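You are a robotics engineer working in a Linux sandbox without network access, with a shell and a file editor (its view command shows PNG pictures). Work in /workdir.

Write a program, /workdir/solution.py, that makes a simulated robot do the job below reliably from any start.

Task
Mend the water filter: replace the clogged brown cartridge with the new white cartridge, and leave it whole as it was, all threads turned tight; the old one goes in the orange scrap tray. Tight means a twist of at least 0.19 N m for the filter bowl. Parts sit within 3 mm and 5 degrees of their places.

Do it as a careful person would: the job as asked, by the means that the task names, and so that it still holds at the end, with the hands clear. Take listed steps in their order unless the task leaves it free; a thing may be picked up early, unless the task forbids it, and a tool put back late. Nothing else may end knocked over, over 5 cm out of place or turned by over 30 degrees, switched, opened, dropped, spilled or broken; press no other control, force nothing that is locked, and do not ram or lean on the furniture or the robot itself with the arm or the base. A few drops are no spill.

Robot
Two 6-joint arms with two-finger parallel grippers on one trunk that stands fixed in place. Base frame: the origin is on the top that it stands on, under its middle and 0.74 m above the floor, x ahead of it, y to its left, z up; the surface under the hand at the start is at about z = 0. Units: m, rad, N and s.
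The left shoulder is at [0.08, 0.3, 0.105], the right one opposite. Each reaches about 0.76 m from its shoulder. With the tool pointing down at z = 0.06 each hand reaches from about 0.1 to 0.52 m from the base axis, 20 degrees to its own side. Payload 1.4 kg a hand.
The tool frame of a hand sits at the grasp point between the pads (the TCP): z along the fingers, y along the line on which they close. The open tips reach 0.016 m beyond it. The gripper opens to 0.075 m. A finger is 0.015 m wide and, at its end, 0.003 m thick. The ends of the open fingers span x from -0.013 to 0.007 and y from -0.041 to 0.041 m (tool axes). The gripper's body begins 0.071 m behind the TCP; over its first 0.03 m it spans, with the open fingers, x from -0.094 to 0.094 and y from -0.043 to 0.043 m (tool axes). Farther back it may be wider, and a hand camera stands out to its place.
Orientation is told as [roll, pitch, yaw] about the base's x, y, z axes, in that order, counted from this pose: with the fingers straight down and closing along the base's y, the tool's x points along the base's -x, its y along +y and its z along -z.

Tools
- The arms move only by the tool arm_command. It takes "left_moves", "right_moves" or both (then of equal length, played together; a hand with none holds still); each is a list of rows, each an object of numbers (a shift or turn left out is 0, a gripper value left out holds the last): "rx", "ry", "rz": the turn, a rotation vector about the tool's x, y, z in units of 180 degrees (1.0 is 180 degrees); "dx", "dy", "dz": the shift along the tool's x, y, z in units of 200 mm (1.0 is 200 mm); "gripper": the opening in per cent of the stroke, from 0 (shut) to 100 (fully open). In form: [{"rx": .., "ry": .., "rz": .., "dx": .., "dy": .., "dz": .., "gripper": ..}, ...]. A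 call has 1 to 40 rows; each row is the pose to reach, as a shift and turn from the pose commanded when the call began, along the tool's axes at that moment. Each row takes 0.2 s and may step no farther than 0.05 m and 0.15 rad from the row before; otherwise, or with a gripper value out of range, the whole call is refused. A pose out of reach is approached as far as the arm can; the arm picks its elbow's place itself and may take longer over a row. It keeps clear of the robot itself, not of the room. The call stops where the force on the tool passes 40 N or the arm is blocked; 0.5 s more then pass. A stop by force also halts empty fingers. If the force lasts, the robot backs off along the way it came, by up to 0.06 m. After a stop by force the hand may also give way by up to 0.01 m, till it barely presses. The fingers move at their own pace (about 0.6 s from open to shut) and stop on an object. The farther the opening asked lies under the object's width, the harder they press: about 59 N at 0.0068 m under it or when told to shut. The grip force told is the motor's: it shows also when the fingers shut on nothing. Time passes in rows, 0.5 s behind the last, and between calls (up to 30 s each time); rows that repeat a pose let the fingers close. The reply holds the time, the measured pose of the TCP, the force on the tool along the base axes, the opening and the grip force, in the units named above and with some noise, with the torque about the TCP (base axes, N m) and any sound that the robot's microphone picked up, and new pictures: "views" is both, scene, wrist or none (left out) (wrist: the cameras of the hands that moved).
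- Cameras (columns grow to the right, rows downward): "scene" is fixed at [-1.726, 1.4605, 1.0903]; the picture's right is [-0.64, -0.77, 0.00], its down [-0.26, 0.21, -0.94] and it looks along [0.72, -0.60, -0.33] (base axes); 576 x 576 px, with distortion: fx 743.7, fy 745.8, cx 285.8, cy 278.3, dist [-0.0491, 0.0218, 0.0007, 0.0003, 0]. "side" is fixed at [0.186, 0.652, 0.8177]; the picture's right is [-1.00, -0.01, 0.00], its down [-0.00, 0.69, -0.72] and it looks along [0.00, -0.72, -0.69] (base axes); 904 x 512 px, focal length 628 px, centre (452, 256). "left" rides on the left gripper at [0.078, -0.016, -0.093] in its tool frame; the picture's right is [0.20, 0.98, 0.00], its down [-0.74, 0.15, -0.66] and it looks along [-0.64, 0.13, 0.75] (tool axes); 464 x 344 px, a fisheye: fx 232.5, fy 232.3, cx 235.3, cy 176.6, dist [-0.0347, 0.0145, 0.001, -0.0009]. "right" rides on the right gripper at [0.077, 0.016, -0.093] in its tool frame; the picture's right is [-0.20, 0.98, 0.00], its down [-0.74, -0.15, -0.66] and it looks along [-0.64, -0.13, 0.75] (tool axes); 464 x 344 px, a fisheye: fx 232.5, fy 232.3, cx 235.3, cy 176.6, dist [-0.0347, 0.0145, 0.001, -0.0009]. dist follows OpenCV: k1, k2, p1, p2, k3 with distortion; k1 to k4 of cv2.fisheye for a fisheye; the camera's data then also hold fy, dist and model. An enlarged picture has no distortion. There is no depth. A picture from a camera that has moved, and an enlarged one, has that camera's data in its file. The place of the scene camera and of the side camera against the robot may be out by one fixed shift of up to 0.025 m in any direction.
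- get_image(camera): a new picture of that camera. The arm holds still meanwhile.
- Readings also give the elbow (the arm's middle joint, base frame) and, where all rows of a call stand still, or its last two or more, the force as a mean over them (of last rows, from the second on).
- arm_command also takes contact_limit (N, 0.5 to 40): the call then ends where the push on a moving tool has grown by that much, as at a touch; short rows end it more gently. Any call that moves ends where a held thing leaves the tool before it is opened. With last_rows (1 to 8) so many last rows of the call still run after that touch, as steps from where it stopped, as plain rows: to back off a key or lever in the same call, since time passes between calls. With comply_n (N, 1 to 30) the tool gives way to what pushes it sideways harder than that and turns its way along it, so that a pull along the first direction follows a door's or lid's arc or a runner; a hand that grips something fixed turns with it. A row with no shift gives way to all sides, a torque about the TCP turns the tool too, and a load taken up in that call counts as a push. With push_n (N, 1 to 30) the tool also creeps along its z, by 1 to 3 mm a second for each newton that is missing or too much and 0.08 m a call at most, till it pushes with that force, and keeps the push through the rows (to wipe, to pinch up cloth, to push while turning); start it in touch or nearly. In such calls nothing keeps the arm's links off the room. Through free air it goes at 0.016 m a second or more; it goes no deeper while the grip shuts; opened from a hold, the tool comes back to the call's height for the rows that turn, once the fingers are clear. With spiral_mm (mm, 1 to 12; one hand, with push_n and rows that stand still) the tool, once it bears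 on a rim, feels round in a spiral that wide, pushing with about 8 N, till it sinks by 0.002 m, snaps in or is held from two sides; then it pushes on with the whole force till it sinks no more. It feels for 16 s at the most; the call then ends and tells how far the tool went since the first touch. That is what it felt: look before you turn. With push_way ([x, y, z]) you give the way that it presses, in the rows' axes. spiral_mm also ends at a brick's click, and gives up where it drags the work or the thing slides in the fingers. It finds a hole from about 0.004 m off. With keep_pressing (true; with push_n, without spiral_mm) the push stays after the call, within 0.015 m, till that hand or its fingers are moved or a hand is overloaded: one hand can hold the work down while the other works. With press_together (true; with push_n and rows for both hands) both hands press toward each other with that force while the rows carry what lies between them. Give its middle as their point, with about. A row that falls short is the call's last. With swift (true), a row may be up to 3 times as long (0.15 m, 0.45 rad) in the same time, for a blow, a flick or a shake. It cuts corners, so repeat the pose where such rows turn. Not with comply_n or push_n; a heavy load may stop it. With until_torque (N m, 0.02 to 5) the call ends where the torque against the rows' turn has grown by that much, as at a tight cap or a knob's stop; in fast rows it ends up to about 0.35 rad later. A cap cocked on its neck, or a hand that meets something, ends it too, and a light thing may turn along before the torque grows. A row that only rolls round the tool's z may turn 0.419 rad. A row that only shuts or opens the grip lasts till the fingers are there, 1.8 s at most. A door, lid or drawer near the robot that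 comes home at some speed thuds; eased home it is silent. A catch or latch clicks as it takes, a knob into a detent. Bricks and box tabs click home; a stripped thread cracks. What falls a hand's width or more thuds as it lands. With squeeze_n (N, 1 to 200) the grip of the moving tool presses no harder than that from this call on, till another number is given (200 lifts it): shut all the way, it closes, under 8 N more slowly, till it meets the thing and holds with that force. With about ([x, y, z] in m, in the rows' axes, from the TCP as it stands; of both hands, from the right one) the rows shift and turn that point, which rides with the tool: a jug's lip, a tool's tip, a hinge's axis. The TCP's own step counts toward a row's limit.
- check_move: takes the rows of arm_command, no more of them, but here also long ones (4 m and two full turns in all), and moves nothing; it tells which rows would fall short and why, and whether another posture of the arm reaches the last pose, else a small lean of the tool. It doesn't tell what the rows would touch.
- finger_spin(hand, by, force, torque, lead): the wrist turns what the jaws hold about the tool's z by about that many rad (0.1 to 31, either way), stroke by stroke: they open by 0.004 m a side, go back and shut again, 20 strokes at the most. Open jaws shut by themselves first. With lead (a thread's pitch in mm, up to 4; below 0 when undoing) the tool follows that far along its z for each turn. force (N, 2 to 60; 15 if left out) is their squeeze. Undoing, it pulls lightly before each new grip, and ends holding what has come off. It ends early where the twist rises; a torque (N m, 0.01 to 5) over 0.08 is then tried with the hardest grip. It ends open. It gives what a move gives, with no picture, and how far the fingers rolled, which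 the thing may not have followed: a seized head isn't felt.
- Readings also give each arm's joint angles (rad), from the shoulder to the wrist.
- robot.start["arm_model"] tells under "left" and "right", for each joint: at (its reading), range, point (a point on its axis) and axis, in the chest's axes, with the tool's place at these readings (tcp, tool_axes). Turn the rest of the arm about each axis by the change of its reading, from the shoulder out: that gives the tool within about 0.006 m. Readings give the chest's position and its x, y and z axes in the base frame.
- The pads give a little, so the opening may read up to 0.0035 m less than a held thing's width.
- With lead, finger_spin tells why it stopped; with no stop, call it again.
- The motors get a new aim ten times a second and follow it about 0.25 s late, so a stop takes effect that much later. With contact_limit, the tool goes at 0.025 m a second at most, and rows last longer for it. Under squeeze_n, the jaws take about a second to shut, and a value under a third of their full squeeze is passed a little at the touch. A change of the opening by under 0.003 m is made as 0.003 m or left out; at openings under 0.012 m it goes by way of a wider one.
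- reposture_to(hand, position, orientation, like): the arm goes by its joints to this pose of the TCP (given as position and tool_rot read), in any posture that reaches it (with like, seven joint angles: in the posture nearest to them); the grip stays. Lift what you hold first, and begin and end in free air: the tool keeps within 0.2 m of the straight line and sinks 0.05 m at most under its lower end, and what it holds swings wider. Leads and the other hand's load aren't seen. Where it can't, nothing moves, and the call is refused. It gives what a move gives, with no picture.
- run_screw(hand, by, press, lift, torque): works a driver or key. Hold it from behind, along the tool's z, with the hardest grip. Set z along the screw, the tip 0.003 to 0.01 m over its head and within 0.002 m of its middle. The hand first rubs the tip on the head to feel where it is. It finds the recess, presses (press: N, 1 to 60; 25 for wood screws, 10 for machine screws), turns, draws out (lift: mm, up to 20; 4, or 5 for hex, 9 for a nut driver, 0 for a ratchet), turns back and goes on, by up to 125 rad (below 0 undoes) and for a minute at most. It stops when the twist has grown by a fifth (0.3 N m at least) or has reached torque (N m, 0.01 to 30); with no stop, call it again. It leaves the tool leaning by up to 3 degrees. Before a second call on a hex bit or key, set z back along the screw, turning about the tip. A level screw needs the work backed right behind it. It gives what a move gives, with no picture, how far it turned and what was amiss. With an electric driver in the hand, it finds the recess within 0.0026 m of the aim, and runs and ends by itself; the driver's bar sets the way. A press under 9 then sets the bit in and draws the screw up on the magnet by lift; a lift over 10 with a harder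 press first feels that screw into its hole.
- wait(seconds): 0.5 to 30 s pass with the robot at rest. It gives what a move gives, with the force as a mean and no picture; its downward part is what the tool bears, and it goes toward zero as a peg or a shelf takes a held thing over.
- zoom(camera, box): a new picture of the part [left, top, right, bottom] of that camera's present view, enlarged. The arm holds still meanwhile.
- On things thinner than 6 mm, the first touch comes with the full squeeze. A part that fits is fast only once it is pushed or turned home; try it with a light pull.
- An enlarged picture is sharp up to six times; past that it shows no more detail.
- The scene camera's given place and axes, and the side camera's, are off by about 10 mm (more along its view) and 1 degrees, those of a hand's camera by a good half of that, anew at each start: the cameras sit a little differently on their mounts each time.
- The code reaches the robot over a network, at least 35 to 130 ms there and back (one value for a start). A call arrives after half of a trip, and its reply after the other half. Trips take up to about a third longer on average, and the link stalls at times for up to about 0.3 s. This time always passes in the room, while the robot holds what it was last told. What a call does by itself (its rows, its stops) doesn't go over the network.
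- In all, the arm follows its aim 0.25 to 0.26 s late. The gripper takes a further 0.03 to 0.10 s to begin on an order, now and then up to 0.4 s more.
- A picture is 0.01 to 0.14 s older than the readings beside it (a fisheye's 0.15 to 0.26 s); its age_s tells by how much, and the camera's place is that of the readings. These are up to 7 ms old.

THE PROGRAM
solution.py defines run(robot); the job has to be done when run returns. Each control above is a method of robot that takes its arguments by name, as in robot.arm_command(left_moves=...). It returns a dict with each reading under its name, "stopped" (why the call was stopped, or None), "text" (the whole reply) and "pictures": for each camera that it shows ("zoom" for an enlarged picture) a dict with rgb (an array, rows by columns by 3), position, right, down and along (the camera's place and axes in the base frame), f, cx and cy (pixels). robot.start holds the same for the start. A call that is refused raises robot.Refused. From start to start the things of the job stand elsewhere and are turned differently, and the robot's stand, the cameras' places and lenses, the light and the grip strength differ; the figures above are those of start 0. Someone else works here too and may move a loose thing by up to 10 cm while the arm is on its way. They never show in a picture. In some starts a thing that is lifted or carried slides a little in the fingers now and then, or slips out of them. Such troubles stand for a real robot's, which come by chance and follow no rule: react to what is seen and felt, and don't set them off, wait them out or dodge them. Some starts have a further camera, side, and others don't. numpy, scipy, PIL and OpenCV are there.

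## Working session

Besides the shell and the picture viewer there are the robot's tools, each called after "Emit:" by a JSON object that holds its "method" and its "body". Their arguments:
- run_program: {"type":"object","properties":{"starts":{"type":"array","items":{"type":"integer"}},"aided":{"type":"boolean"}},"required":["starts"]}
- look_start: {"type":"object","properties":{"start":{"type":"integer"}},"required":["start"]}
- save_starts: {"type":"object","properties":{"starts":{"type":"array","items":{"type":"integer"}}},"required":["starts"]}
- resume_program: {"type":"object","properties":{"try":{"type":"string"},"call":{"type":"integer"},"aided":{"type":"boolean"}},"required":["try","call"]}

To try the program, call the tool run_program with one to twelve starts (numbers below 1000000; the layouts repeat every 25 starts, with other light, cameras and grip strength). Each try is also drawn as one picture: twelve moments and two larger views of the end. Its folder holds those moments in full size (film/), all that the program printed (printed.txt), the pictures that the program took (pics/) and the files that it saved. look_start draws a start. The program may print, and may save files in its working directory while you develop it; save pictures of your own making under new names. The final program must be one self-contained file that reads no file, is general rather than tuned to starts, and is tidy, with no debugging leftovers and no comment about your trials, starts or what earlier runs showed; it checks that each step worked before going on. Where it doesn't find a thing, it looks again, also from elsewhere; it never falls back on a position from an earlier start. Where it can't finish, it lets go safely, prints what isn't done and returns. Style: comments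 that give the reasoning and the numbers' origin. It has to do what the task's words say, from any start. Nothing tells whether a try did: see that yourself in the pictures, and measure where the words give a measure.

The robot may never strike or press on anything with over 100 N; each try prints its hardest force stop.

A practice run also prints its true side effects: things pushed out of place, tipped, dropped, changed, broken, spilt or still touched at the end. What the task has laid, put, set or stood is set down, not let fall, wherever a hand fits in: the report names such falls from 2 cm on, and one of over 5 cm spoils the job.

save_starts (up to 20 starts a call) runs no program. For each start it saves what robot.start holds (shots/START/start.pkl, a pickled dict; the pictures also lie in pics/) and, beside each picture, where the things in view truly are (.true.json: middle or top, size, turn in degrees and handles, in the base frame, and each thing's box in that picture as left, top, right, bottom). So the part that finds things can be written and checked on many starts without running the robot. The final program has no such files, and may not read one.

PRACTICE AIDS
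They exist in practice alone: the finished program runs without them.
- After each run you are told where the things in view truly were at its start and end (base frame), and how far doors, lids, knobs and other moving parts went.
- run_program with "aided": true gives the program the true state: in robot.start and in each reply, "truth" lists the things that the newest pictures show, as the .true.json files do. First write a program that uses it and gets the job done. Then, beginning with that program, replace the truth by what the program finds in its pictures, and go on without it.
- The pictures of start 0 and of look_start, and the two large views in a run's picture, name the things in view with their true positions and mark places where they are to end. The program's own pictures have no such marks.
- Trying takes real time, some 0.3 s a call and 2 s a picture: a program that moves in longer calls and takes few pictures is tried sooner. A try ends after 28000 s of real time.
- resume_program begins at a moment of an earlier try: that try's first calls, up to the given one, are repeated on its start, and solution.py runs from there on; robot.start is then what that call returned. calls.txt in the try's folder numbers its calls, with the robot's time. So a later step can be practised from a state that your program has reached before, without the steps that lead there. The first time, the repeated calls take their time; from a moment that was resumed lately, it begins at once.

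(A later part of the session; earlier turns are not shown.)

```bash
cd /workdir && cat src/p3.py src/p4.py
```

```text
# ------------------------------------------------------------------ shapes

class Shape:
    """The outline of a thing about its own z axis.

    Drums and open tubes (radius, bottom, top) hide what is behind them. Rings (radius, z), the
    two flanks of walls (radius, bottom, top) and straight lines (from, to) show as edges. So do
    the sides (from, to, height) of a plate: by their foot if they face the eye, else by their top.
    """

    def __init__(self, drums=(), rings=(), walls=(), lines=(), tubes=(), sides=()):
        self.drums, self.rings, self.walls = list(drums), list(rings), list(walls)
        self.lines, self.tubes, self.sides = list(lines), list(tubes), list(sides)

    def __add__(self, other):
        return Shape(**{kind: items + vars(other)[kind] for kind, items in vars(self).items()})

    def raised(self, by):
        drums, walls, tubes = ([(r, a + by, b + by) for r, a, b in items] for items in (self.drums, self.walls, self.tubes))
        return Shape(drums, [(r, z + by) for r, z in self.rings], walls, self.lines, tubes, self.sides)

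    def edges(self, eye, step):
        """Points about step apart on the edges that show from eye, and the edges' directions there."""
        points, tangents, lines = [], [], list(self.lines)
        for radius, z in self.rings:
            ring = circle(radius, z, int(2 * np.pi * radius / step) + 6)
            points.append(ring)
            tangents.append(np.cross(UP, ring) / radius)
        for radius, bottom, top in self.walls:
            flank = np.arccos(min(radius / norm(eye[:2]), 1))
            for side in radius * heading(bearing(eye) + np.array([flank, -flank])):
                lines.append((side + bottom * UP, side + top * UP))
        for a, b, height in self.sides:
            lines.append(np.array([a, b]) + height * UP * (np.cross(b - a, UP) @ (eye - a) < 0))
        for a, b in lines:
            n = int(norm(b - a) / step) + 1
            points.append(a + np.outer((np.arange(n) + 0.5) / n, b - a))
            tangents.append(np.tile((b - a) / norm(b - a), (n, 1)))
        points, tangents = np.vstack(points), np.vstack(tangents)
        shown = ~self.hides(points, eye)
        return points[shown], tangents[shown]

    def hides(self, points, eye):
        way, hidden = eye - points + 1e-9, np.zeros(len(points), bool)
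        a, b, c = ((u[:, :2] * v[:, :2]).sum(1) for u, v in ((way, way), (points, way), (points, points)))
        for k, (radius, bottom, top) in enumerate(self.drums + self.tubes):  # shrunk a little, not to hide its own edges
            root = np.sqrt(np.maximum(b * b - a * (c - (radius - 2e-4)**2), 0))
            near, far = (-root - b) / a, (root - b) / a
            caps = np.sort([(bottom + 1e-4 - points[:, 2]) / way[:, 2], (top - 1e-4 - points[:, 2]) / way[:, 2]], 0).clip(0, 1)
            through = (k >= len(self.drums)) & (near < caps[0]) & (caps[1] < far)
            hidden |= (np.minimum(far, caps[1]) > np.maximum(near, caps[0])) & ~through
        return hidden


def drum(radius, bottom, top):
    return Shape([(radius, bottom, top)], [(radius, bottom), (radius, top)], [(radius, bottom, top)])


def polygon(corners, closed=True):
    corners = np.array(corners, float)
    return Shape(lines=list(zip(corners, np.roll(corners, -1, 0)))[:None if closed else -1])


def rectangle(half_x, half_y, z):
    return np.array([[half_x, half_y, z], [-half_x, half_y, z], [-half_x, -half_y, z], [half_x, -half_y, z]])


# The right hand at full opening (x, y, z in mm, tool axes; the left is its mirror image), measured
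# from its camera's pictures: the finger edges that always show, and the corners of a finger and the palm.
FINGER_EDGES = np.array([
    [(5, 37.7, 16), (-3, 37.3, 14.5)], [(5, -38.3, 15.6), (-3, -37.6, 14.3)],
    [(-5.1, 36.9, 13), (-44.9, 39, -36.1)], [(-5, -37.2, 13), (-45.1, -38.1, -36)],
    [(5.9, 40.3, 15), (8.2, 43.9, -11.9)], [(6.2, -40.7, 15), (8, -43.5, -12)],
    [(7.5, 45, -14), (-4.9, 68, -41.5)], [(7.3, -44.9, -14), (-3, -69.7, -40.7)]]) / 1000
FINGER_CORNERS = np.array([(7, 36.5, 17), (-4, 36.5, 16), (7, 42, 17), (-57, 37.5, -48), (15, 37.5, -66),
                           (-4, 71, -41), (-12, 74, -50), (8, 62, -70), (-60, 58, -70)]) / 1000
PALM_CORNERS = np.array(list(itertools.product((-96, 8), (-62, 62), (-68, -110)))) / 1000


# ------------------------------------------------------------------- views

Sight = namedtuple("Sight", "pose match length")  # match: the share of the edges, that long in all, that fit


class View:
    """A hand camera's picture, placed by the arm's readings and the camera's measured mount."""

    def __init__(self, arm, picture):
        self.arm, self.rgb = arm, picture["rgb"]
        self.tool = compose(camera_pose(picture), inverse(arm.given_camera))
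        self.eye, self.axes = compose(self.tool, arm.camera)
        self.focal = np.array([picture["f"], picture.get("fy", picture["f"])])
        self.centre, self.lens = np.array([picture["cx"], picture["cy"]]), np.r_[1, picture["dist"][:4]]
        finger = FINGER_CORNERS - [0, (FULL_OPENING - arm.gap) / 2, 0]
        self.hand = [ConvexHull(corners).equations for corners in (finger, finger * [1, -1, 1], PALM_CORNERS)]
        self.screens = []  # (shape, pose) of whatever else stands in the way
        # Logarithms make edges and colours the same in light and shade. Colour edges count double.
        logs = np.log(self.rgb.astype(np.float32) + 25)
        self.soft = cv2.GaussianBlur(2 * logs - logs.mean(2, keepdims=True), (0, 0), 0.8)

    def project(self, X):
        local = (X - self.eye) @ self.axes
        off = norm(local[..., :2], axis=-1) + 1e-12
        angle = np.arctan2(off, local[..., 2])
        bent = angle * np.polyval(self.lens[::-1], np.minimum(angle**2, 2.5))
        return local[..., :2] * (bent / off)[..., None] * self.focal + self.centre

    def shows(self, X):
        """Which points are inside the picture, whose corners past 1.09 rad are black, and not hidden."""
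        pixels = self.project(X)
        shown = ((pixels > 4) & (pixels < np.array(self.rgb.shape[1::-1]) - 5)).all(-1)
        shown &= norm((pixels - self.centre) / self.focal, axis=-1) < 1.07
        eye, local = ((Y - self.tool[0]) @ self.tool[1] for Y in (self.eye, X))
        for faces in self.hand:  # with a margin, or its strong edges would be taken for a faint one beside them
            rate = (local - eye) @ faces[:, :3].T
            crossing = (0.0015 - faces[:, :3] @ eye - faces[:, 3]) / (rate + 1e-12)
            shown &= np.where(rate < 0, crossing, 0).max(-1) > np.where(rate < 0, np.inf, crossing).min(-1)
        for shape, (p, R) in self.screens:
            shown &= ~shape.hides((X - p) @ R, (self.eye - p) @ R)
        return shown

    def outline(self, shape, pose, pivot, step):
        """The shape's edges in the picture: pixels, normals, weights, and how they answer to its motion."""
        p, R = pose
        points, tangents = shape.edges((self.eye - p) @ R, step)
        X = p + points @ R.T
        shown = self.shows(X)
        X, tangents = X[shown], tangents[shown] @ R.T
        pixels = self.project(X)
        slopes = np.stack([(self.project(X + 1e-4 * axis) - pixels) / 1e-4 for axis in LEVEL], 2)
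        along = np.einsum("nij,nj->ni", slopes, tangents)
        normals = along[:, ::-1] * [1, -1] / norm(along, axis=1)[:, None]
        across = np.einsum("ni,nij->nj", normals, slopes)
        weights = norm(along, axis=1) / norm(across, axis=1)  # an edge seen end-on counts for little
        return pixels, normals, weights, np.hstack([across, np.cross(X - p - R @ pivot, across)])

    def contrast(self, pixels, normals, reach):
        """Edge strength across each point, out to reach pixels either way."""
        lines = pixels[:, None] + np.arange(-reach - 1, reach + 2)[:, None] * normals[:, None]
        total = 0
        for aside in (-2.5, -0.8, 0.8, 2.5):  # averaging along the edge mutes grain and speckle
            at = (lines + aside * (normals[:, ::-1] * [1, -1])[:, None]).astype(np.float32)
            total = total + cv2.remap(self.soft, at, None, cv2.INTER_LINEAR, borderMode=cv2.BORDER_REPLICATE)
        return norm(total[:, 2:] - total[:, :-2], axis=2) / 8

    def fit(self, shape, pose, spread, pivot=np.zeros(3), step=0.003):
        """Lays the shape on the picture's edges.

        The columns of spread are the likely errors of pose: a shift of pivot and a turn about it.
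        """
        rng, moved, size = np.random.default_rng(0), np.zeros(spread.shape[1]), spread.shape[1]
        for stage, scale in enumerate((1, 0.3, 0, 0, 0, 0)):
            pixels, normals, weights, slopes = self.outline(shape, pose, pivot, step if scale else step / 2)
            if len(pixels) < 15:
                return Sight(pose, 0.0, 0.0)
            slopes, each = slopes @ spread, np.arange(len(pixels))
            if scale:  # a random search over the whole spread, on edges that are blurred less and less
                scatter = scale * np.sqrt((slopes**2).sum(1).mean())
                reach = int(3.2 * scatter) + 5
                edges = self.contrast(pixels, normals, reach)
                edges /= edges + 0.05
                trials = rng.normal(size=(4000, size)) * scale
                for turn in range(7):
                    blur = max(1, scatter / 6 * 0.6**turn)
                    ridge = cv2.GaussianBlur(edges, (0, 1), blur) - cv2.GaussianBlur(edges, (0, 1), 3 * blur + 2)
                    ridge = np.pad(ridge / (ridge.std() + 1e-9), ((0, 0), (1, 1)))
                    at = np.rint(trials @ slopes.T).astype(int).clip(-reach - 1, reach + 1) + reach + 1
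                    score = ridge[each, at] @ weights / weights.sum() - 0.015 * ((trials + moved)**2).sum(1)
                    best = trials[np.argsort(-score)[:40]]
                    jitter = rng.normal(size=(1000, size)) * rng.uniform(0.08, 0.4, (1000, 1)) * scale * 0.65**turn
                    trials = np.vstack([best, np.repeat(best, 25, 0) + jitter])
                change = best[0]
            else:  # then least squares on the nearest edge, with strays weighted down
                reach = max(3, 7 - stage)
                edges, steps = self.contrast(pixels, normals, reach), np.arange(-reach, reach + 1)
                k = np.argmax(edges * np.exp(-0.5 * (steps / reach)**2), 1).clip(1, 2 * reach - 1)
                before, peak, after = (edges[each, k + d] for d in (-1, 0, 1))
                found = (peak >= np.maximum(before, after)) * weights * peak**2 / (peak**2 + 0.03**2)
                offsets = steps[k] + (0.5 * (before - after) / np.minimum(before - 2 * peak + after, -1e-6)).clip(-1, 1)
                change = np.zeros(size)
                for _ in range(5):
                    weighted = slopes.T * found / (1 + (offsets - slopes @ change)**2)**2 / 4
                    change = np.linalg.solve(weighted @ slopes + np.eye(size), weighted @ offsets - moved)
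            moved, motion = moved + change, spread @ change
            R = rot(motion[3:]) @ pose[1]
            pose = pose[0] + motion[:3] + (pose[1] - R) @ pivot, R
        match = found @ (abs(offsets - slopes @ change) < 1.2) / weights.sum()
        return Sight(pose, float(match), float(weights.sum() * step / 2))


def likely(shift, turn, axes=LEVEL):
    """A spread for View.fit from standard errors along and about the given axes."""
    return np.kron(np.eye(2), axes) * np.r_[np.broadcast_to(shift, 3), np.broadcast_to(turn, 3)]


def measure_mount(arm, picture):
    """The camera sits about 5 mm and 0.6 degrees off its given place; its own fingers show which way."""
    view = View(arm, picture)
    view.hand = []
    fingers = Shape(lines=FINGER_EDGES * arm.mirror)
    seen = view.fit(fingers, view.tool, likely(0.005, 0.01), arm.camera[0], 0.002)
    if seen.match > 0.75:
        arm.camera = compose(inverse(seen.pose), (view.eye, view.axes))


# ------------------------------------------------------------------ things
# Sizes are measured from pictures. A thing's z starts at its underside.
# Each thing has a shape for View.fit, a pattern of (colour, points, weight) for scan,
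# and a body for the arms to keep clear of.

Part = namedtuple("Part", "name radius height colour")
BASE = Part("base", 0.04, 0.042, "blue")
BROWN = Part("brown cartridge", 0.026, 0.025, "orange")
WHITE = Part("white cartridge", 0.026, 0.025, "white")
LOWER_MESH = Part("lower mesh", 0.0275, 0.01, "grey")
RESIN = Part("resin cartridge", 0.026, 0.025, "orange")
UPPER_MESH = Part("upper mesh", 0.0275, 0.01, "grey")
CARBON = Part("carbon cartridge", 0.026, 0.025, "grey")
STRAINER = Part("strainer", 0.0275, 0.0105, "green")
BOWL = Part("bowl", 0.034, 0.1455, "blue")
UPPER_PARTS = [RESIN, UPPER_MESH, CARBON, STRAINER]
CLOGGED = [BASE, BROWN, LOWER_MESH, *UPPER_PARTS, BOWL]
MENDED = [BASE, WHITE, LOWER_MESH, *UPPER_PARTS, BOWL]

SPIGOT = 0.007  # its height; it is 0.016 wide, with a 0.002 chamfer
BOWL_SEAT = 0.0345  # the tight bowl's rim over the table
BOWL_CAP = 0.1275  # the cap's top over the rim; the eight-sided knob stands on it
KNOB = 0.034  # across its flats
PITCH, THREAD = 0.002, 0.006  # the thread's pitch and length


def outline_of(part):
    if part is BASE:
        neck = Shape([(0.029, 0.032, 0.04)], [(0.0293, 0.04)])
        plate = Shape(sides=[(a, b, 0.006) for a, b in polygon(rectangle(0.084, 0.0525, 0)).lines])
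        return plate + drum(0.04, 0.006, 0.032) + neck
    if part is BOWL:  # clear between its blue collar and cap
        return Shape([(0.0335, 0, 0.012), (0.034, 0.1228, BOWL_CAP - 0.002), (0.017, BOWL_CAP, part.height)],
                     [(0.0306, 0.0117), (0.034, 0.1228), (0.0315, BOWL_CAP), (0.0176, part.height)],
                     [(0.0333, 0.012, 0.1228), (0.0176, BOWL_CAP, part.height)])
    return drum(part.radius, 0, part.height)


def border(half_x, half_y, z):
    corners = rectangle(half_x, half_y, z)
    return np.linspace(corners, np.roll(corners, -1, 0), 4, endpoint=False).reshape(-1, 3)


class Pile:
    """Parts that stand on one another: on the base, on the table or in a hand."""
    step = 0.003
    loose = THREAD  # how far a bowl on the base still has to be screwed down

    def __init__(self, parts, pose=None):
        self.parts, self.pose = list(parts), pose

    name = property(lambda self: "filter" if BASE in self.parts else self.parts[0].name)
    least_match = property(lambda self: 0.4 if BASE in self.parts else 0.5)  # the base's edges are blue on blue
    turns = property(lambda self: np.arange(0, 180 if BASE in self.parts else 1, 15) * DEG)
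    reach = property(lambda self: 0.085 if BASE in self.parts else max(part.radius for part in self.parts))
    top = property(lambda self: self.level(self.parts[-1]) + self.parts[-1].height)
    pivot = property(lambda self: self.top / 2 * UP)

    def level(self, part):
        if part is BOWL:
            return BOWL_SEAT + self.loose if BASE in self.parts else 0.0
        return sum(below.height for below in self.parts[:self.parts.index(part)])

    def shape(self):
        shape = sum((outline_of(part).raised(self.level(part)) for part in self.parts), Shape())
        if BOWL not in self.parts:
            return shape + Shape([(0.008, 0, 0.006)], [(0.004, SPIGOT)], [(0.008, 0, 0.005)]).raised(self.top)
        if BASE not in self.parts:
            return shape + Shape(rings=[(0.0335, 0)], walls=[(0.0335, 0, 0.012)])
        inside = Shape([(0.0275, BASE.height, 0.147)])  # seen through the bowl, its edges are too faint
        return outline_of(BASE) + outline_of(BOWL).raised(self.level(BOWL)) + inside

    def screen(self):
        """What the pile hides when it is held. The bowl is clear but for its collar and its cap."""
        if BOWL in self.parts:
            return Shape([(0.035, 0.12, BOWL_CAP)], tubes=[(0.0345, -0.001, 0.013), (0.0295, -0.001, 0.013)])
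        return Shape([(self.reach, 0, self.top)])

    def pattern(self):
        lid = self.parts[-1]
        top = circle(0.024, self.top - 0.02) if lid is BOWL else circle(0.017, self.top)
        if BASE in self.parts:
            return [(lid.colour, top, 0.4), ("blue", circle(0.032, 0.03), 0.2),
                    ("wood", border(0.07, 0.04, 0.006), -0.2), ("wood", border(0.1, 0.068, 0), 0.2)]
        return [(lid.colour, top, 0.6), ("wood", circle(self.reach + 0.017, min(self.top / 2, 0.012), 16), 0.4)]

    def body(self):
        centre = self.pose[0]
        pieces = [post(centre, 0.034, self.top - 0.018), post(centre, 0.018, self.top)] if BOWL in self.parts else [
            post(centre, 0.028, self.top), post(centre, 0.008, self.top + SPIGOT)]
        if BASE in self.parts:  # with its two pipe stubs and its plate
            pieces += [post(centre, 0.04, 0.034), block(self.pose, 0.067, 0.012, 0.032),
                       block(self.pose, 0.084, 0.0525, 0.008)]
        return lambda X: np.minimum.reduce([piece(X) for piece in pieces])

    def balls(self):
        """The pile as an arm's load."""
        levels = np.linspace(0.005, self.top - 0.003, int(self.top / 0.035) + 2)
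        centres = np.vstack([circle(self.reach - 0.006, z, 8) for z in levels])
        return np.c_[self.pose[0] + centres @ self.pose[1].T, np.full(len(centres), 0.009)]


def wall_behind(base, leaflet):
    """The base is bolted square to the table, 0.45 from its edge on the leaflet's side; there the wall rises."""
    back = base[1][:, 1] * np.sign((leaflet[0] - base[0]) @ base[1][:, 1])
    return lambda X: 0.45 - (X - base[0]) @ back


class Tray:
    name, pose, step, least_match = "scrap tray", None, 0.003, 0.7
    turns, reach, floor, top = np.arange(0, 180, 10) * DEG, 0.08, 0.004, 0.028
    pivot = top * UP

    def shape(self):
        return polygon(rectangle(0.065, 0.055, self.top))

    def pattern(self):
        inside = np.vstack([border(0.056, 0.046, self.top), circle(0.025, self.top, 6)])
        return [("orange", inside, 0.6), ("orange", border(0.076, 0.066, self.top), -0.4)]

    def body(self):
        return block(self.pose, 0.065, 0.055, self.top)


class Leaflet:
    """The instructions, a leaning board that is only in the way."""
    name, pose, step, least_match = "leaflet", None, 0.008, 0.75
    turns, pivot, reach = np.arange(0, 360, 8) * DEG, 0.1 * UP, 0.09
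    corners = np.array([[-0.21, 0.028, 0.265], [-0.21, -0.097, 0], [0.21, -0.097, 0], [0.21, 0.028, 0.265]])

    def shape(self):
        return polygon(self.corners, closed=False)  # its top edge is lost against the wall

    def pattern(self):
        sides = np.linspace(self.corners[1:3], self.corners[::3], 9)[1:8:2] * [0.9, 1, 1]
        face = np.linspace(sides[:, 0], sides[:, 1], 9).reshape(-1, 3).round(4)
        around = np.vstack([np.linspace([-0.2, -0.115, 0], [0.2, -0.115, 0], 9), rectangle(0.235, 0.015, 0) - [0, 0.085, 0]])
        return [("print", face, 0.6), ("wood", around, 0.4)]

    def body(self):
        """A wedge, grown by 0.015 since it is only seen from afar."""
        front = np.array([0, -0.265, 0.125]) / 0.293
        back = np.array([0, 0.265, 0.069]) / 0.274
        faces = [(front, 0.088), (back, 0.094), ((1, 0, 0), 0.21), ((-1, 0, 0), 0.21), (UP, 0.265), ((0, -1, 0), 0.097)]
        return convex(self.pose, [(normal, offset + 0.015) for normal, offset in faces])
```

```bash
cd /workdir && cat src/p5.py src/p6.py
```

```text
# ------------------------------------------------------------------ search

CELL = 0.007
GRID = np.stack(np.meshgrid(np.arange(-0.35, 0.85, CELL), np.arange(-0.9, 0.9, CELL), [0.0], indexing="ij"), -1)[:, :, 0]


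def ramp(x, no, yes):
    return np.clip(2 * (x - no) / (yes - no) - 1, -1, 1)


def tints(view):
    """Brightness, blueness and redness. Shade and grain move bare wood along the first two only."""
    red, green, blue = np.log(cv2.GaussianBlur(view.rgb, (0, 0), 1).astype(np.float32) + 10).transpose(2, 0, 1)
    return green, blue - red, red + blue / 2 - 1.5 * green


def learn_table(arm, views):
    """Each camera has its own cast, so colours count from that of the table between the arms' feet."""
    patch = GRID[(abs(GRID[..., 0] - 0.13) < 0.1) & (abs(GRID[..., 1]) < 0.25)]
    samples = []
    for view in views:
        column, row = np.rint(view.project(patch[view.shows(patch)])).astype(int).T
        samples.append(np.stack(tints(view), -1)[row, column])
    arm.table_tint = np.median(np.vstack(samples), 0)


def colours(view):
    """How well each pixel fits each colour, from -1 to 1. The limits lie midway between measured values."""
    light, blueness, redness = tints(view)
    blueness, redness = blueness - view.arm.table_tint[1], redness - view.arm.table_tint[2]
    neutral = np.minimum(ramp(blueness, 0.15, 0.35), ramp(blueness, 0.85, 0.65))
    pale = np.minimum(neutral, ramp(light, 4.5, 5.0))
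    ink = cv2.blur(cv2.morphologyEx(light, cv2.MORPH_BLACKHAT, np.ones((13, 13))).clip(0, 0.5), (17, 17))
    return {"wood": np.minimum.reduce([ramp(blueness, 0.35, 0.15), ramp(redness, 0.14, 0.06), ramp(light, 3.8, 4.3)]),
            "grey": neutral, "white": pale, "blue": ramp(blueness, 0.5, 0.9), "green": ramp(redness, -0.15, -0.35),
            "orange": ramp(redness, 0.04, 0.14),
            "print": np.minimum(ramp(ink, 0.02, 0.07), cv2.blur(cv2.dilate(pale, np.ones((9, 9))), (9, 9)))}


def scan(view, pattern, turns):
    """How well a pattern of (colour, points, weight) fits the view at each turn and each cell of the table."""
    fits, layers = colours(view), {}
    score = np.zeros((len(turns),) + GRID.shape[:2], np.float32)
    for colour, points, weight in pattern:
        for z in np.unique(points[:, 2]):
            if z not in layers:
                layers[z] = view.project(GRID + z * UP).astype(np.float32), view.shows(GRID.reshape(-1, 3) + z * UP)
            layer = cv2.remap(fits[colour], layers[z][0], None, cv2.INTER_LINEAR) * layers[z][1].reshape(GRID.shape[:2])
            for k, turn in enumerate(turns):
                for shift in np.rint(points[points[:, 2] == z] @ yawed(turn).T / CELL).astype(int):
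                    score[k] += np.roll(layer, -shift[:2], (0, 1)) * (weight / len(points))
    return score


def bare_table(views):
    """Places with bare wood for 0.06 all round, where the nearer views count for more."""
    wood = [scan(view, [("wood", np.zeros((1, 3)), 1)], np.zeros(1))[0] for view in views]
    weights = [view.shows(GRID.reshape(-1, 3)).reshape(GRID.shape[:2]) / norm(GRID - view.eye, axis=-1)**4 for view in views]
    bare = cv2.blur(np.sum(np.multiply(wood, weights), 0) / (np.sum(weights, 0) + 1e-6), (3, 3)) > 0.3
    wide = CELL * cv2.distanceTransform(bare.astype(np.uint8), cv2.DIST_L2, 5) > 0.06
    return GRID[::4, ::4][wide[::4, ::4]]


def peaks(score, turns, count):
    score = score.copy()
    for _ in range(count):
        k, i, j = np.unravel_index(score.argmax(), score.shape)
        yield float(score[k, i, j]), (GRID[i, j], yawed(turns[k]))
        score[:, max(i - 4, 0):i + 5, max(j - 4, 0):j + 5] = -1


def levelled(view, pose):
    """Where a thing stands, given that it is upright: its seeming lean is the camera's own."""
    level = rot(swing(pose[1][:, 2], UP))
    return (view.eye + level @ (pose[0] - view.eye)) * [1, 1, 0], level @ pose[1]


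def search(view, thing, within=None):
    """Sights of a thing anywhere on the table, or within that far of its last place, each with a weight."""
    score = scan(view, thing.pattern(), thing.turns)
    if within:
        score[:, norm(GRID - thing.pose[0], axis=-1) > within] = -1
    found, shape = [], thing.shape()
    for colour_fit, pose in peaks(score, thing.turns, 2):
        if colour_fit < 0.35:
            break
        # The colours fix the thing's place in the picture. A camera that leans or sits
        # otherwise than it is read moves it along the line of sight.
        ray = pose[0] + thing.pivot - view.eye
        slide = ray / min(ray[2], -0.2 * norm(ray))
        spread = np.hstack([0.04 * np.vstack([np.outer(slide, np.cross(LEVEL, ray)[:, 2]), LEVEL]),
                            0.007 * np.r_[slide, 0, 0, 0][:, None],
                            likely([2.2 * thing.step, 2.2 * thing.step, 0.002], [0.005, 0.005, 0.06])])
        sight = view.fit(shape, pose, spread, thing.pivot, thing.step)
        if sight.match > thing.least_match:
            found.append((colour_fit * sight.match**2 * sight.length / norm(ray), sight))
    return sorted(found, key=lambda pair: -pair[0])[:1]


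def place_in(views, thing, within=None):
    """The place on which most of the views agree, or None. Single views are up to 0.04 out."""
    found = [(weight, levelled(view, sight.pose)) for view in views for weight, sight in search(view, thing, within)]
    if not found:
        return None
    weights, places = np.array([w for w, _ in found]), np.array([pose[0] for _, pose in found])
    yaws = np.array([bearing(pose[1][:, 0]) for _, pose in found])
    near = cdist(places, places) < 0.07
    weights = weights * near[np.argmax(near @ weights)]
    fold = 1 if thing.turns[-1] > np.pi else 2  # most things look the same after half a turn
    return weights @ places / weights.sum(), yawed(np.angle(weights @ np.exp(1j * fold * yaws)) / fold)


# ---------------------------------------------------------------- planning

# A hold: how high over the underside of what is lifted the fingers pinch it, and how far they tilt.
Hold = namedtuple("Hold", "height tilt")
PINCH = np.array([0.0015, 0, 0.01])  # the point between the pads that goes on a part's axis, 0.007 from the tips
AMPLE, ENOUGH = 0.035, 0.01  # clearances
# The soft wrist bears a hard pull or push only if that goes through its pitch axis,
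# which lies 0.24 behind the tips and 0.044 aside.
STRAIGHT = 10 * DEG
FROM_BELOW = Hold(0.021, STRAIGHT)  # the hold on the brown cartridge, counted from its spigot's tip
UPSIDE_DOWN = (BROWN.height + SPIGOT) * UP, np.diag([1.0, -1.0, -1.0])
HANDS = "the two hands"  # where the brown cartridge and its mesh go to be parted


def grasp(hold, yaw):
    """The tool's pose from the middle of the underside of what it holds."""
    R = leaning(yaw, hold.tilt)
    return hold.height * UP - R @ PINCH, R


def holds(parts):
    """Ways to take these parts, the best first. A tilt lets the camera see under them."""
    if parts[0] is BOWL:  # as low as it goes with the cap and the knob 0.011 from the palm
        return [Hold(height, tilt * DEG) for height, tilt in ((0.075, 30), (0.07, 37), (0.065, 45), (0.058, 52), (0.047, 60))]
    if parts[-1] is LOWER_MESH:  # with the tips off the cartridge, which has to come off or go on
        height, tilts = Pile(parts).level(LOWER_MESH) + 0.008, (10, 25, 36)
    elif len(parts) > 1:  # the pads bear on the wider mesh over the lowest cartridge
        height, tilts = Pile(parts).level(RESIN if RESIN in parts else parts[0]) + 0.016, (30, 15, 42, 0)
    else:
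        height, tilts = 0.012, (25, 10, 0, 36)
    return [Hold(height, tilt * DEG) for tilt in tilts]


def stand_off(parts, hold):
    """How far the hand draws back until its tips are 0.025 over the parts or beside them."""
    return min(0.06 / max(np.sin(hold.tilt), 0.01), (Pile(parts).top - hold.height + 0.039) / np.cos(hold.tilt))


def lift_of(parts, pile):
    """How far parts rise to come clear of a pile: the bowl has to pass the strainer's spigot at 0.155."""
    return 0.14 if parts[0] is BOWL and BASE in getattr(pile, "parts", ()) else 0.045


def openings(arm, target, bottom, hold, back, lift):
    """The yaws round a place, 9 degrees apart, and how clear the hand is at each as it comes, lifts and goes."""
    turns = np.arange(-126, 127, 9) * DEG
    p, R = grasp(hold, arm.azimuth(bottom) + turns)
    p = bottom + np.stack([p, backed((p, R), back / 2)[0], backed((p, R), back)[0], p + lift / 2 * UP, p + lift * UP])
    R = np.broadcast_to(R, p.shape + (3,))
    clear = np.minimum(arm.clearance(p, R, target, FULL_OPENING).min(0), AMPLE) - 0.002 * abs(turns)
    for failed in arm.failed:  # what went wrong once is tried again only if nothing else is left
        unlike = norm((arm.joints((p, R)) - failed) * LEVER, axis=-1).min(0)
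        clear -= np.maximum(clear - ENOUGH, 0) * 0.9 * np.exp(-(unlike / 0.07)**2)
    return arm.azimuth(bottom) + turns, clear


def access(arm, target, bottom, parts, hold):
    """The clearance and the yaw with which an arm can best take or leave parts whose underside is at bottom."""
    yaws, clear = openings(arm, target, bottom, hold, stand_off(parts, hold), lift_of(parts, target))
    return clear.max(), yaws[clear.argmax()]


def seat_on(target, parts):
    """Where the underside of parts comes to lie on a pile or in the tray."""
    height = target.floor if isinstance(target, Tray) else Pile(target.parts + parts).level(parts[0])
    return target.pose[0] + height * UP


def ratchet(arms, pile):
    """The arm, hold and yaws for the widest clear strokes on the knob, in whole flats of 45 degrees."""
    choices = []
    for arm, tilt in itertools.product(arms, (36, 42, 30, 48, 55)):
        hold = Hold(BOWL_CAP + 0.012, tilt * DEG)
        yaws, clear = openings(arm, pile, pile.pose[0] + (BOWL_SEAT + 0.003) * UP, hold, 0.045, 0.015)
        for flats in (1, 2, 3):
            for first in range(len(yaws) - 5 * flats):
                least = clear[first:first + 5 * flats + 1].min()
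                choices.append((least + 0.012 * flats * (least > 2 * ENOUGH), arm, hold, yaws[first], flats * 45 * DEG))
    score, *choice = max(choices, key=lambda c: c[0])
    if score < 0:
        raise Trouble("neither hand can turn the knob")
    return choice


def meeting(arm):
    """The place and the yaw at which an arm best holds its load level for the other to pull at it."""
    grid = np.array(list(itertools.product(np.arange(0.12, 0.3, 0.04), (0, -0.05, 0.05), (0.25, 0.3, 0.35), (0, -20, 20))))
    yaws = bearing(arm.other.foot - arm.foot) + grid[:, 3] * DEG
    clear = AMPLE * 2
    for hand, yaw in ((arm, yaws), (arm.other, yaws + np.pi)):
        for back in (0.02, 0.07, 0.12):
            pose = grid[:, :3] - back * heading(yaw), leaning(yaw, 90 * DEG + STRAIGHT)
            clear = np.minimum(clear, hand.clearance(*pose, HANDS, FULL_OPENING))
    k = np.argmax(clear - 0.02 * norm(grid[:, :3] - [0.18, 0, 0.28], axis=1) - 1e-4 * abs(grid[:, 3]))
    return grid[k, :3], yaws[k]
```

```bash
cd /workdir && cat src/p7.py
```

```text
# ----------------------------------------------------------------- the job

class Moved(Trouble):
    """A thing isn't where the plan had it, so the plan is made anew."""


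SQUEEZE = 30  # N, for carrying and for the knob, round which the fingers then slip before 1.1 N m
# Over the thread's last 30 degrees the twist rises to about 0.33 N m, then the bowl meets its seat.
# 0.19 N m is asked, and the arm's friction adds up to 0.15 to the reading.
TIGHT = 0.42

MAX_STEPS, MAX_FAILURES = 80, 5  # the job takes 17 to 21 steps if all goes well; failures count in a row

# Where each hand looks from: (turn of the arm toward the middle, roll of the hand, reach).
FIRST_LOOKS = [(0, 100), (55, 100), (55, -100), (0, -100), (-55, -100), (-55, 100)]
FURTHER_LOOKS = [(-28, 70, 0.32), (28, 70, 0.32), (80, 40), (80, -100), (28, -70, 0.32), (-28, -70, 0.32), (-70, 0)]


class Job:
    """Keeps track of where every part is, and picks each step from that. So a failed step can be taken up again."""

    def __init__(self, robot):
        self.robot, self.room = robot, fixtures()
        self.arms = [Arm(robot, side, self.room) for side in ("left", "right")]
        self.arms[0].other, self.arms[1].other = self.arms[::-1]
        self.filter, self.tray, self.leaflet = Pile(CLOGGED), Tray(), Leaflet()
        self.piles = [self.filter, Pile([WHITE])]  # all that stands; a held pile is with its arm
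        self.filter.loose, self.screwed = 0.0, True
        self.places = None  # where the table is bare
        self.leeway = 0.025  # how far a thing may stand from where a plan has it
        self.drift = np.zeros(3)  # how far the readings stray from the true arc in a stroke on the knob

    # ------------------------------------------------------------ seeing

    def place(self, thing, pose):
        thing.pose = pose
        self.room[thing] = thing.body()

    def pile_of(self, part):
        return next((pile for pile in self.piles if part in pile.parts), None)

    def look(self, arm, at=None):
        picture = self.robot.get_image(camera=arm.side)["pictures"][arm.side]
        if arm.camera is arm.given_camera:
            measure_mount(arm, picture)
        view = View(arm, picture)
        arm.pose = view.tool
        view.screens = [(pile.shape(), pile.pose) for pile in self.piles if at and pile is not at and pile.pose]
        return view

    def survey(self):
        """Lifts both hands over everything, measures the cameras' mounts and finds the things."""
        for arm in self.arms:
            measure_mount(arm, self.robot.start["pictures"][arm.side])
        if play({arm: rise(arm) for arm in self.arms}):
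            raise Trouble("a hand was stopped as it rose")
        feet = np.array([arm.foot[:2] for arm in self.arms])
        self.room["unseen"] = lambda X: np.maximum(X[..., 2] - 0.27, 0.2 - norm(X[..., None, :2] - feet, axis=-1).min(-1))
        views, missing = [], [self.leaflet, self.tray, *self.piles]
        for looks in (FIRST_LOOKS, FURTHER_LOOKS):
            for arm in self.arms:
                views += self.tour(arm, looks)
                learn_table(arm, [view for view in views if view.arm is arm])
            for thing in missing:
                thing.pose = place_in(views, thing)
            missing = [thing for thing in missing if not thing.pose]
            if not missing:
                break
        if missing or any(arm.camera is arm.given_camera for arm in self.arms):
            raise Trouble(f"the {missing[0].name} wasn't found" if missing else "a camera doesn't show its fingers")
        del self.room["unseen"]
        self.room["wall"] = wall_behind(self.filter.pose, self.leaflet.pose)
        self.places = bare_table(views)
        for thing in (self.leaflet, self.tray, *self.piles):
            self.place(thing, thing.pose)

    def tour(self, arm, looks):
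        for look in looks:
            try:
                arm.travel(arm.look_pose(*look))
            except Blocked:
                continue
            yield self.look(arm)
        self.rest(arm)

    def seek(self, thing):
        """Looks for a thing from high up, with whichever hands are free to roll."""
        for looks, arm in itertools.product((FIRST_LOOKS, FURTHER_LOOKS), self.arms):
            if not arm.held:
                self.rest(arm.other)
                pose = place_in(list(self.tour(arm, looks)), thing, 0.25)
                if pose:
                    return self.place(thing, pose)
        raise Trouble(f"the {thing.name} is nowhere to be seen")

    def find(self, arm, thing):
        """The first close look at a thing: its pose as this arm's readings have it here."""
        view = self.look(arm, thing)
        if arm.held:
            self.measure_load(view)
        hand = compose(inverse(thing.pose), arm.pose)[0]  # about which its readings lean by 2 to 6 degrees
        sight = view.fit(thing.shape(), thing.pose, likely([0.012, 0.012, 0.007], [0.06, 0.06, 0.04]), hand)
        if sight.match < thing.least_match:
            found = search(view, thing, 0.16)
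            if not found:
                self.seek(thing)
                raise Moved(f"the {thing.name} wasn't in sight")
            sight = found[0][1]
        planned = thing.pose[0]
        self.place(thing, levelled(view, sight.pose))
        if norm(thing.pose[0] - planned) > self.leeway:
            self.leeway += 0.007  # the two arms may disagree for good, by up to 0.05
            raise Moved(f"the {thing.name} stands {norm(thing.pose[0] - planned):.3f} m from where it was seen")
        return sight.pose

    def follow(self, view, thing, seen):
        """A thing's pose after a short move, in which the readings drift by a few mm."""
        for scale in (1, 3):
            sight = view.fit(thing.shape(), seen, scale * likely(0.003, 0.012), thing.pivot)
            if sight.match > thing.least_match - 0.07:
                return sight.pose
        raise Moved(f"the {thing.name} was lost from sight")

    def measure_load(self, view):
        """Updates how the load sits in the hand, as it may slide. The pads keep it in the middle and square."""
        held, pinch = view.arm.held, inverse(view.arm.held.pose)[0] + PINCH @ view.arm.held.pose[1]
        sights = [view.fit(held.shape(), compose(view.tool, held.pose),
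                           likely([slide, 0.0007, slide], [0.015, swivel, 0.015], view.tool[1]), pinch)
                  for slide, swivel in ((0.0015, 0.02), (0.006, 0.12))]
        sight = sights[sights[1].match > sights[0].match + 0.06]
        if sight.match < 0.35:
            raise Trouble(f"the {held.name} can't be made out in the hand")
        held.pose = compose(inverse(view.tool), sight.pose)
        view.screens.append((held.screen(), sight.pose))

    # ---------------------------------------------------------- deciding

    def next_parts(self):
        """What to take next, or None when all is in place."""
        old, new, mesh = self.pile_of(BROWN), self.pile_of(WHITE), self.pile_of(LOWER_MESH)
        first = next((part for part in (BOWL, RESIN) if old and part in old.parts), None)
        if not first and mesh is not new and not any(self.can_press(arm, new.pose[0], new) > ENOUGH for arm in self.pressers()):
            first = WHITE  # to where the mesh can be pressed on
        first = first or (BROWN if old else LOWER_MESH if mesh is not new else self.wanted())
        return first and self.pile_of(first).parts[self.pile_of(first).parts.index(first):]

    def wanted(self):
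        return next((part for part in MENDED if part not in self.filter.parts), None)

    def pressers(self):
        """The arms that may hold the mesh: while the brown cartridge hangs on it, the other has to reach the tray."""
        if BROWN not in (self.pile_of(LOWER_MESH) or self.filter).parts:
            return self.arms
        return [arm for arm in self.arms if self.prospect(arm, [BROWN, LOWER_MESH], Hold(0, STRAIGHT)) > ENOUGH]

    def can_press(self, arm, place, target):
        return access(arm, target, place + WHITE.height * UP, [LOWER_MESH], holds([LOWER_MESH])[0])[0]

    def destination(self, parts):
        """Where parts belong just now; None means anywhere on the table."""
        if BROWN in parts:
            return self.tray if len(parts) == 1 else HANDS if len(parts) == 2 else None
        if parts == [LOWER_MESH]:
            return self.pile_of(WHITE)
        return self.filter if parts[0] is self.wanted() and parts != [WHITE] and BROWN not in self.filter.parts else None

    def prospect(self, arm, parts, hold):
        """The clearance with which an arm with this hold can bring parts to where they belong."""
        target = self.destination(parts)
        if hold.tilt != STRAIGHT and (target is HANDS or parts == [LOWER_MESH]):
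            return -1.0
        if target is HANDS:
            return self.prospect(arm.other, [BROWN], FROM_BELOW)
        return access(arm, target, seat_on(target, parts), parts, hold)[0] if target else AMPLE

    def free_place(self, arm, parts, hold):
        """A place on the table for parts, out of the way, from which they can go on. Returns it with a yaw."""
        places = self.places[norm(self.places - arm.foot, axis=1) < 0.6]
        space = np.min([body(places + 0.005 * UP) for key, body in self.room.items() if key != "table"], 0)
        # The hands come at each thing from their arms' side.
        lanes = np.min([rod(hand.foot, thing.pose[0], 0)(places) for hand in self.arms for thing in (self.tray, *self.piles)], 0)
        merit = np.minimum(space, 0.12) + np.minimum(lanes, 0.15) - 0.1 * norm(places - [0.25, 0, 0], axis=1)
        onward = [(hand, way) for hand in self.arms for way in holds(parts) if self.prospect(hand, parts, way) > ENOUGH]
        choices = []
        for k in np.argsort(-merit):
            clear, yaw = access(arm, "place", places[k], parts, hold) if space[k] > 0.06 else (-1, 0)
            if clear > ENOUGH and parts == [WHITE]:
                clear = min(clear, max(self.can_press(hand, places[k], "place") for hand in self.pressers() or self.arms))
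            elif clear > ENOUGH and onward and self.destination(parts):
                clear = min(clear, max(access(hand, "place", places[k], parts, way)[0] for hand, way in onward))
            choices.append((clear, places[k], yaw))
            if clear > AMPLE - 0.005:
                break
        clear, place, yaw = max(choices, key=lambda choice: choice[0])
        if clear < ENOUGH:
            raise Trouble(f"there is no free place for the {parts[0].name}")
        return place, yaw

    def step(self):
        """Does the next thing. Returns True once the filter is whole and tight."""
        loaded = sorted((arm for arm in self.arms if arm.held), key=lambda arm: BROWN not in arm.held.parts)
        if loaded:
            return self.deliver(loaded[0])
        parts = self.next_parts()
        if not parts:
            self.tighten()
            return True
        return self.unscrew() if self.screwed else self.fetch(parts)

    def fetch(self, parts):
        """Takes parts with an arm that can also deliver them, or else with one that can bring them nearer."""
        pile, choices = self.pile_of(parts[0]), []
        for arm in self.arms:
            for rank, hold in enumerate(holds(parts)):
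                clear, yaw = access(arm, pile, pile.pose[0] + pile.level(parts[0]) * UP, parts, hold)
                if clear > 0:
                    both = min(clear, self.prospect(arm, parts, hold))
                    choices.append(((both > ENOUGH, (both if both > ENOUGH else clear) - 0.002 * rank), arm, hold, yaw))
        if not choices:
            raise Trouble(f"neither hand gets at the {parts[0].name}")
        self.take(pile, parts, *max(choices, key=lambda choice: choice[0])[1:])

    def deliver(self, arm):
        parts, hold = arm.held.parts, arm.hold
        target = self.destination(parts)
        if not target or self.prospect(arm, parts, hold) < ENOUGH / 2:
            return self.set_aside(arm)
        if target is HANDS:
            return self.pull_apart(arm)
        yaw = access(arm, target, seat_on(target, parts), parts, hold)[1]
        return self.scrap(arm, yaw) if target is self.tray else self.stack(arm, target, yaw)
```

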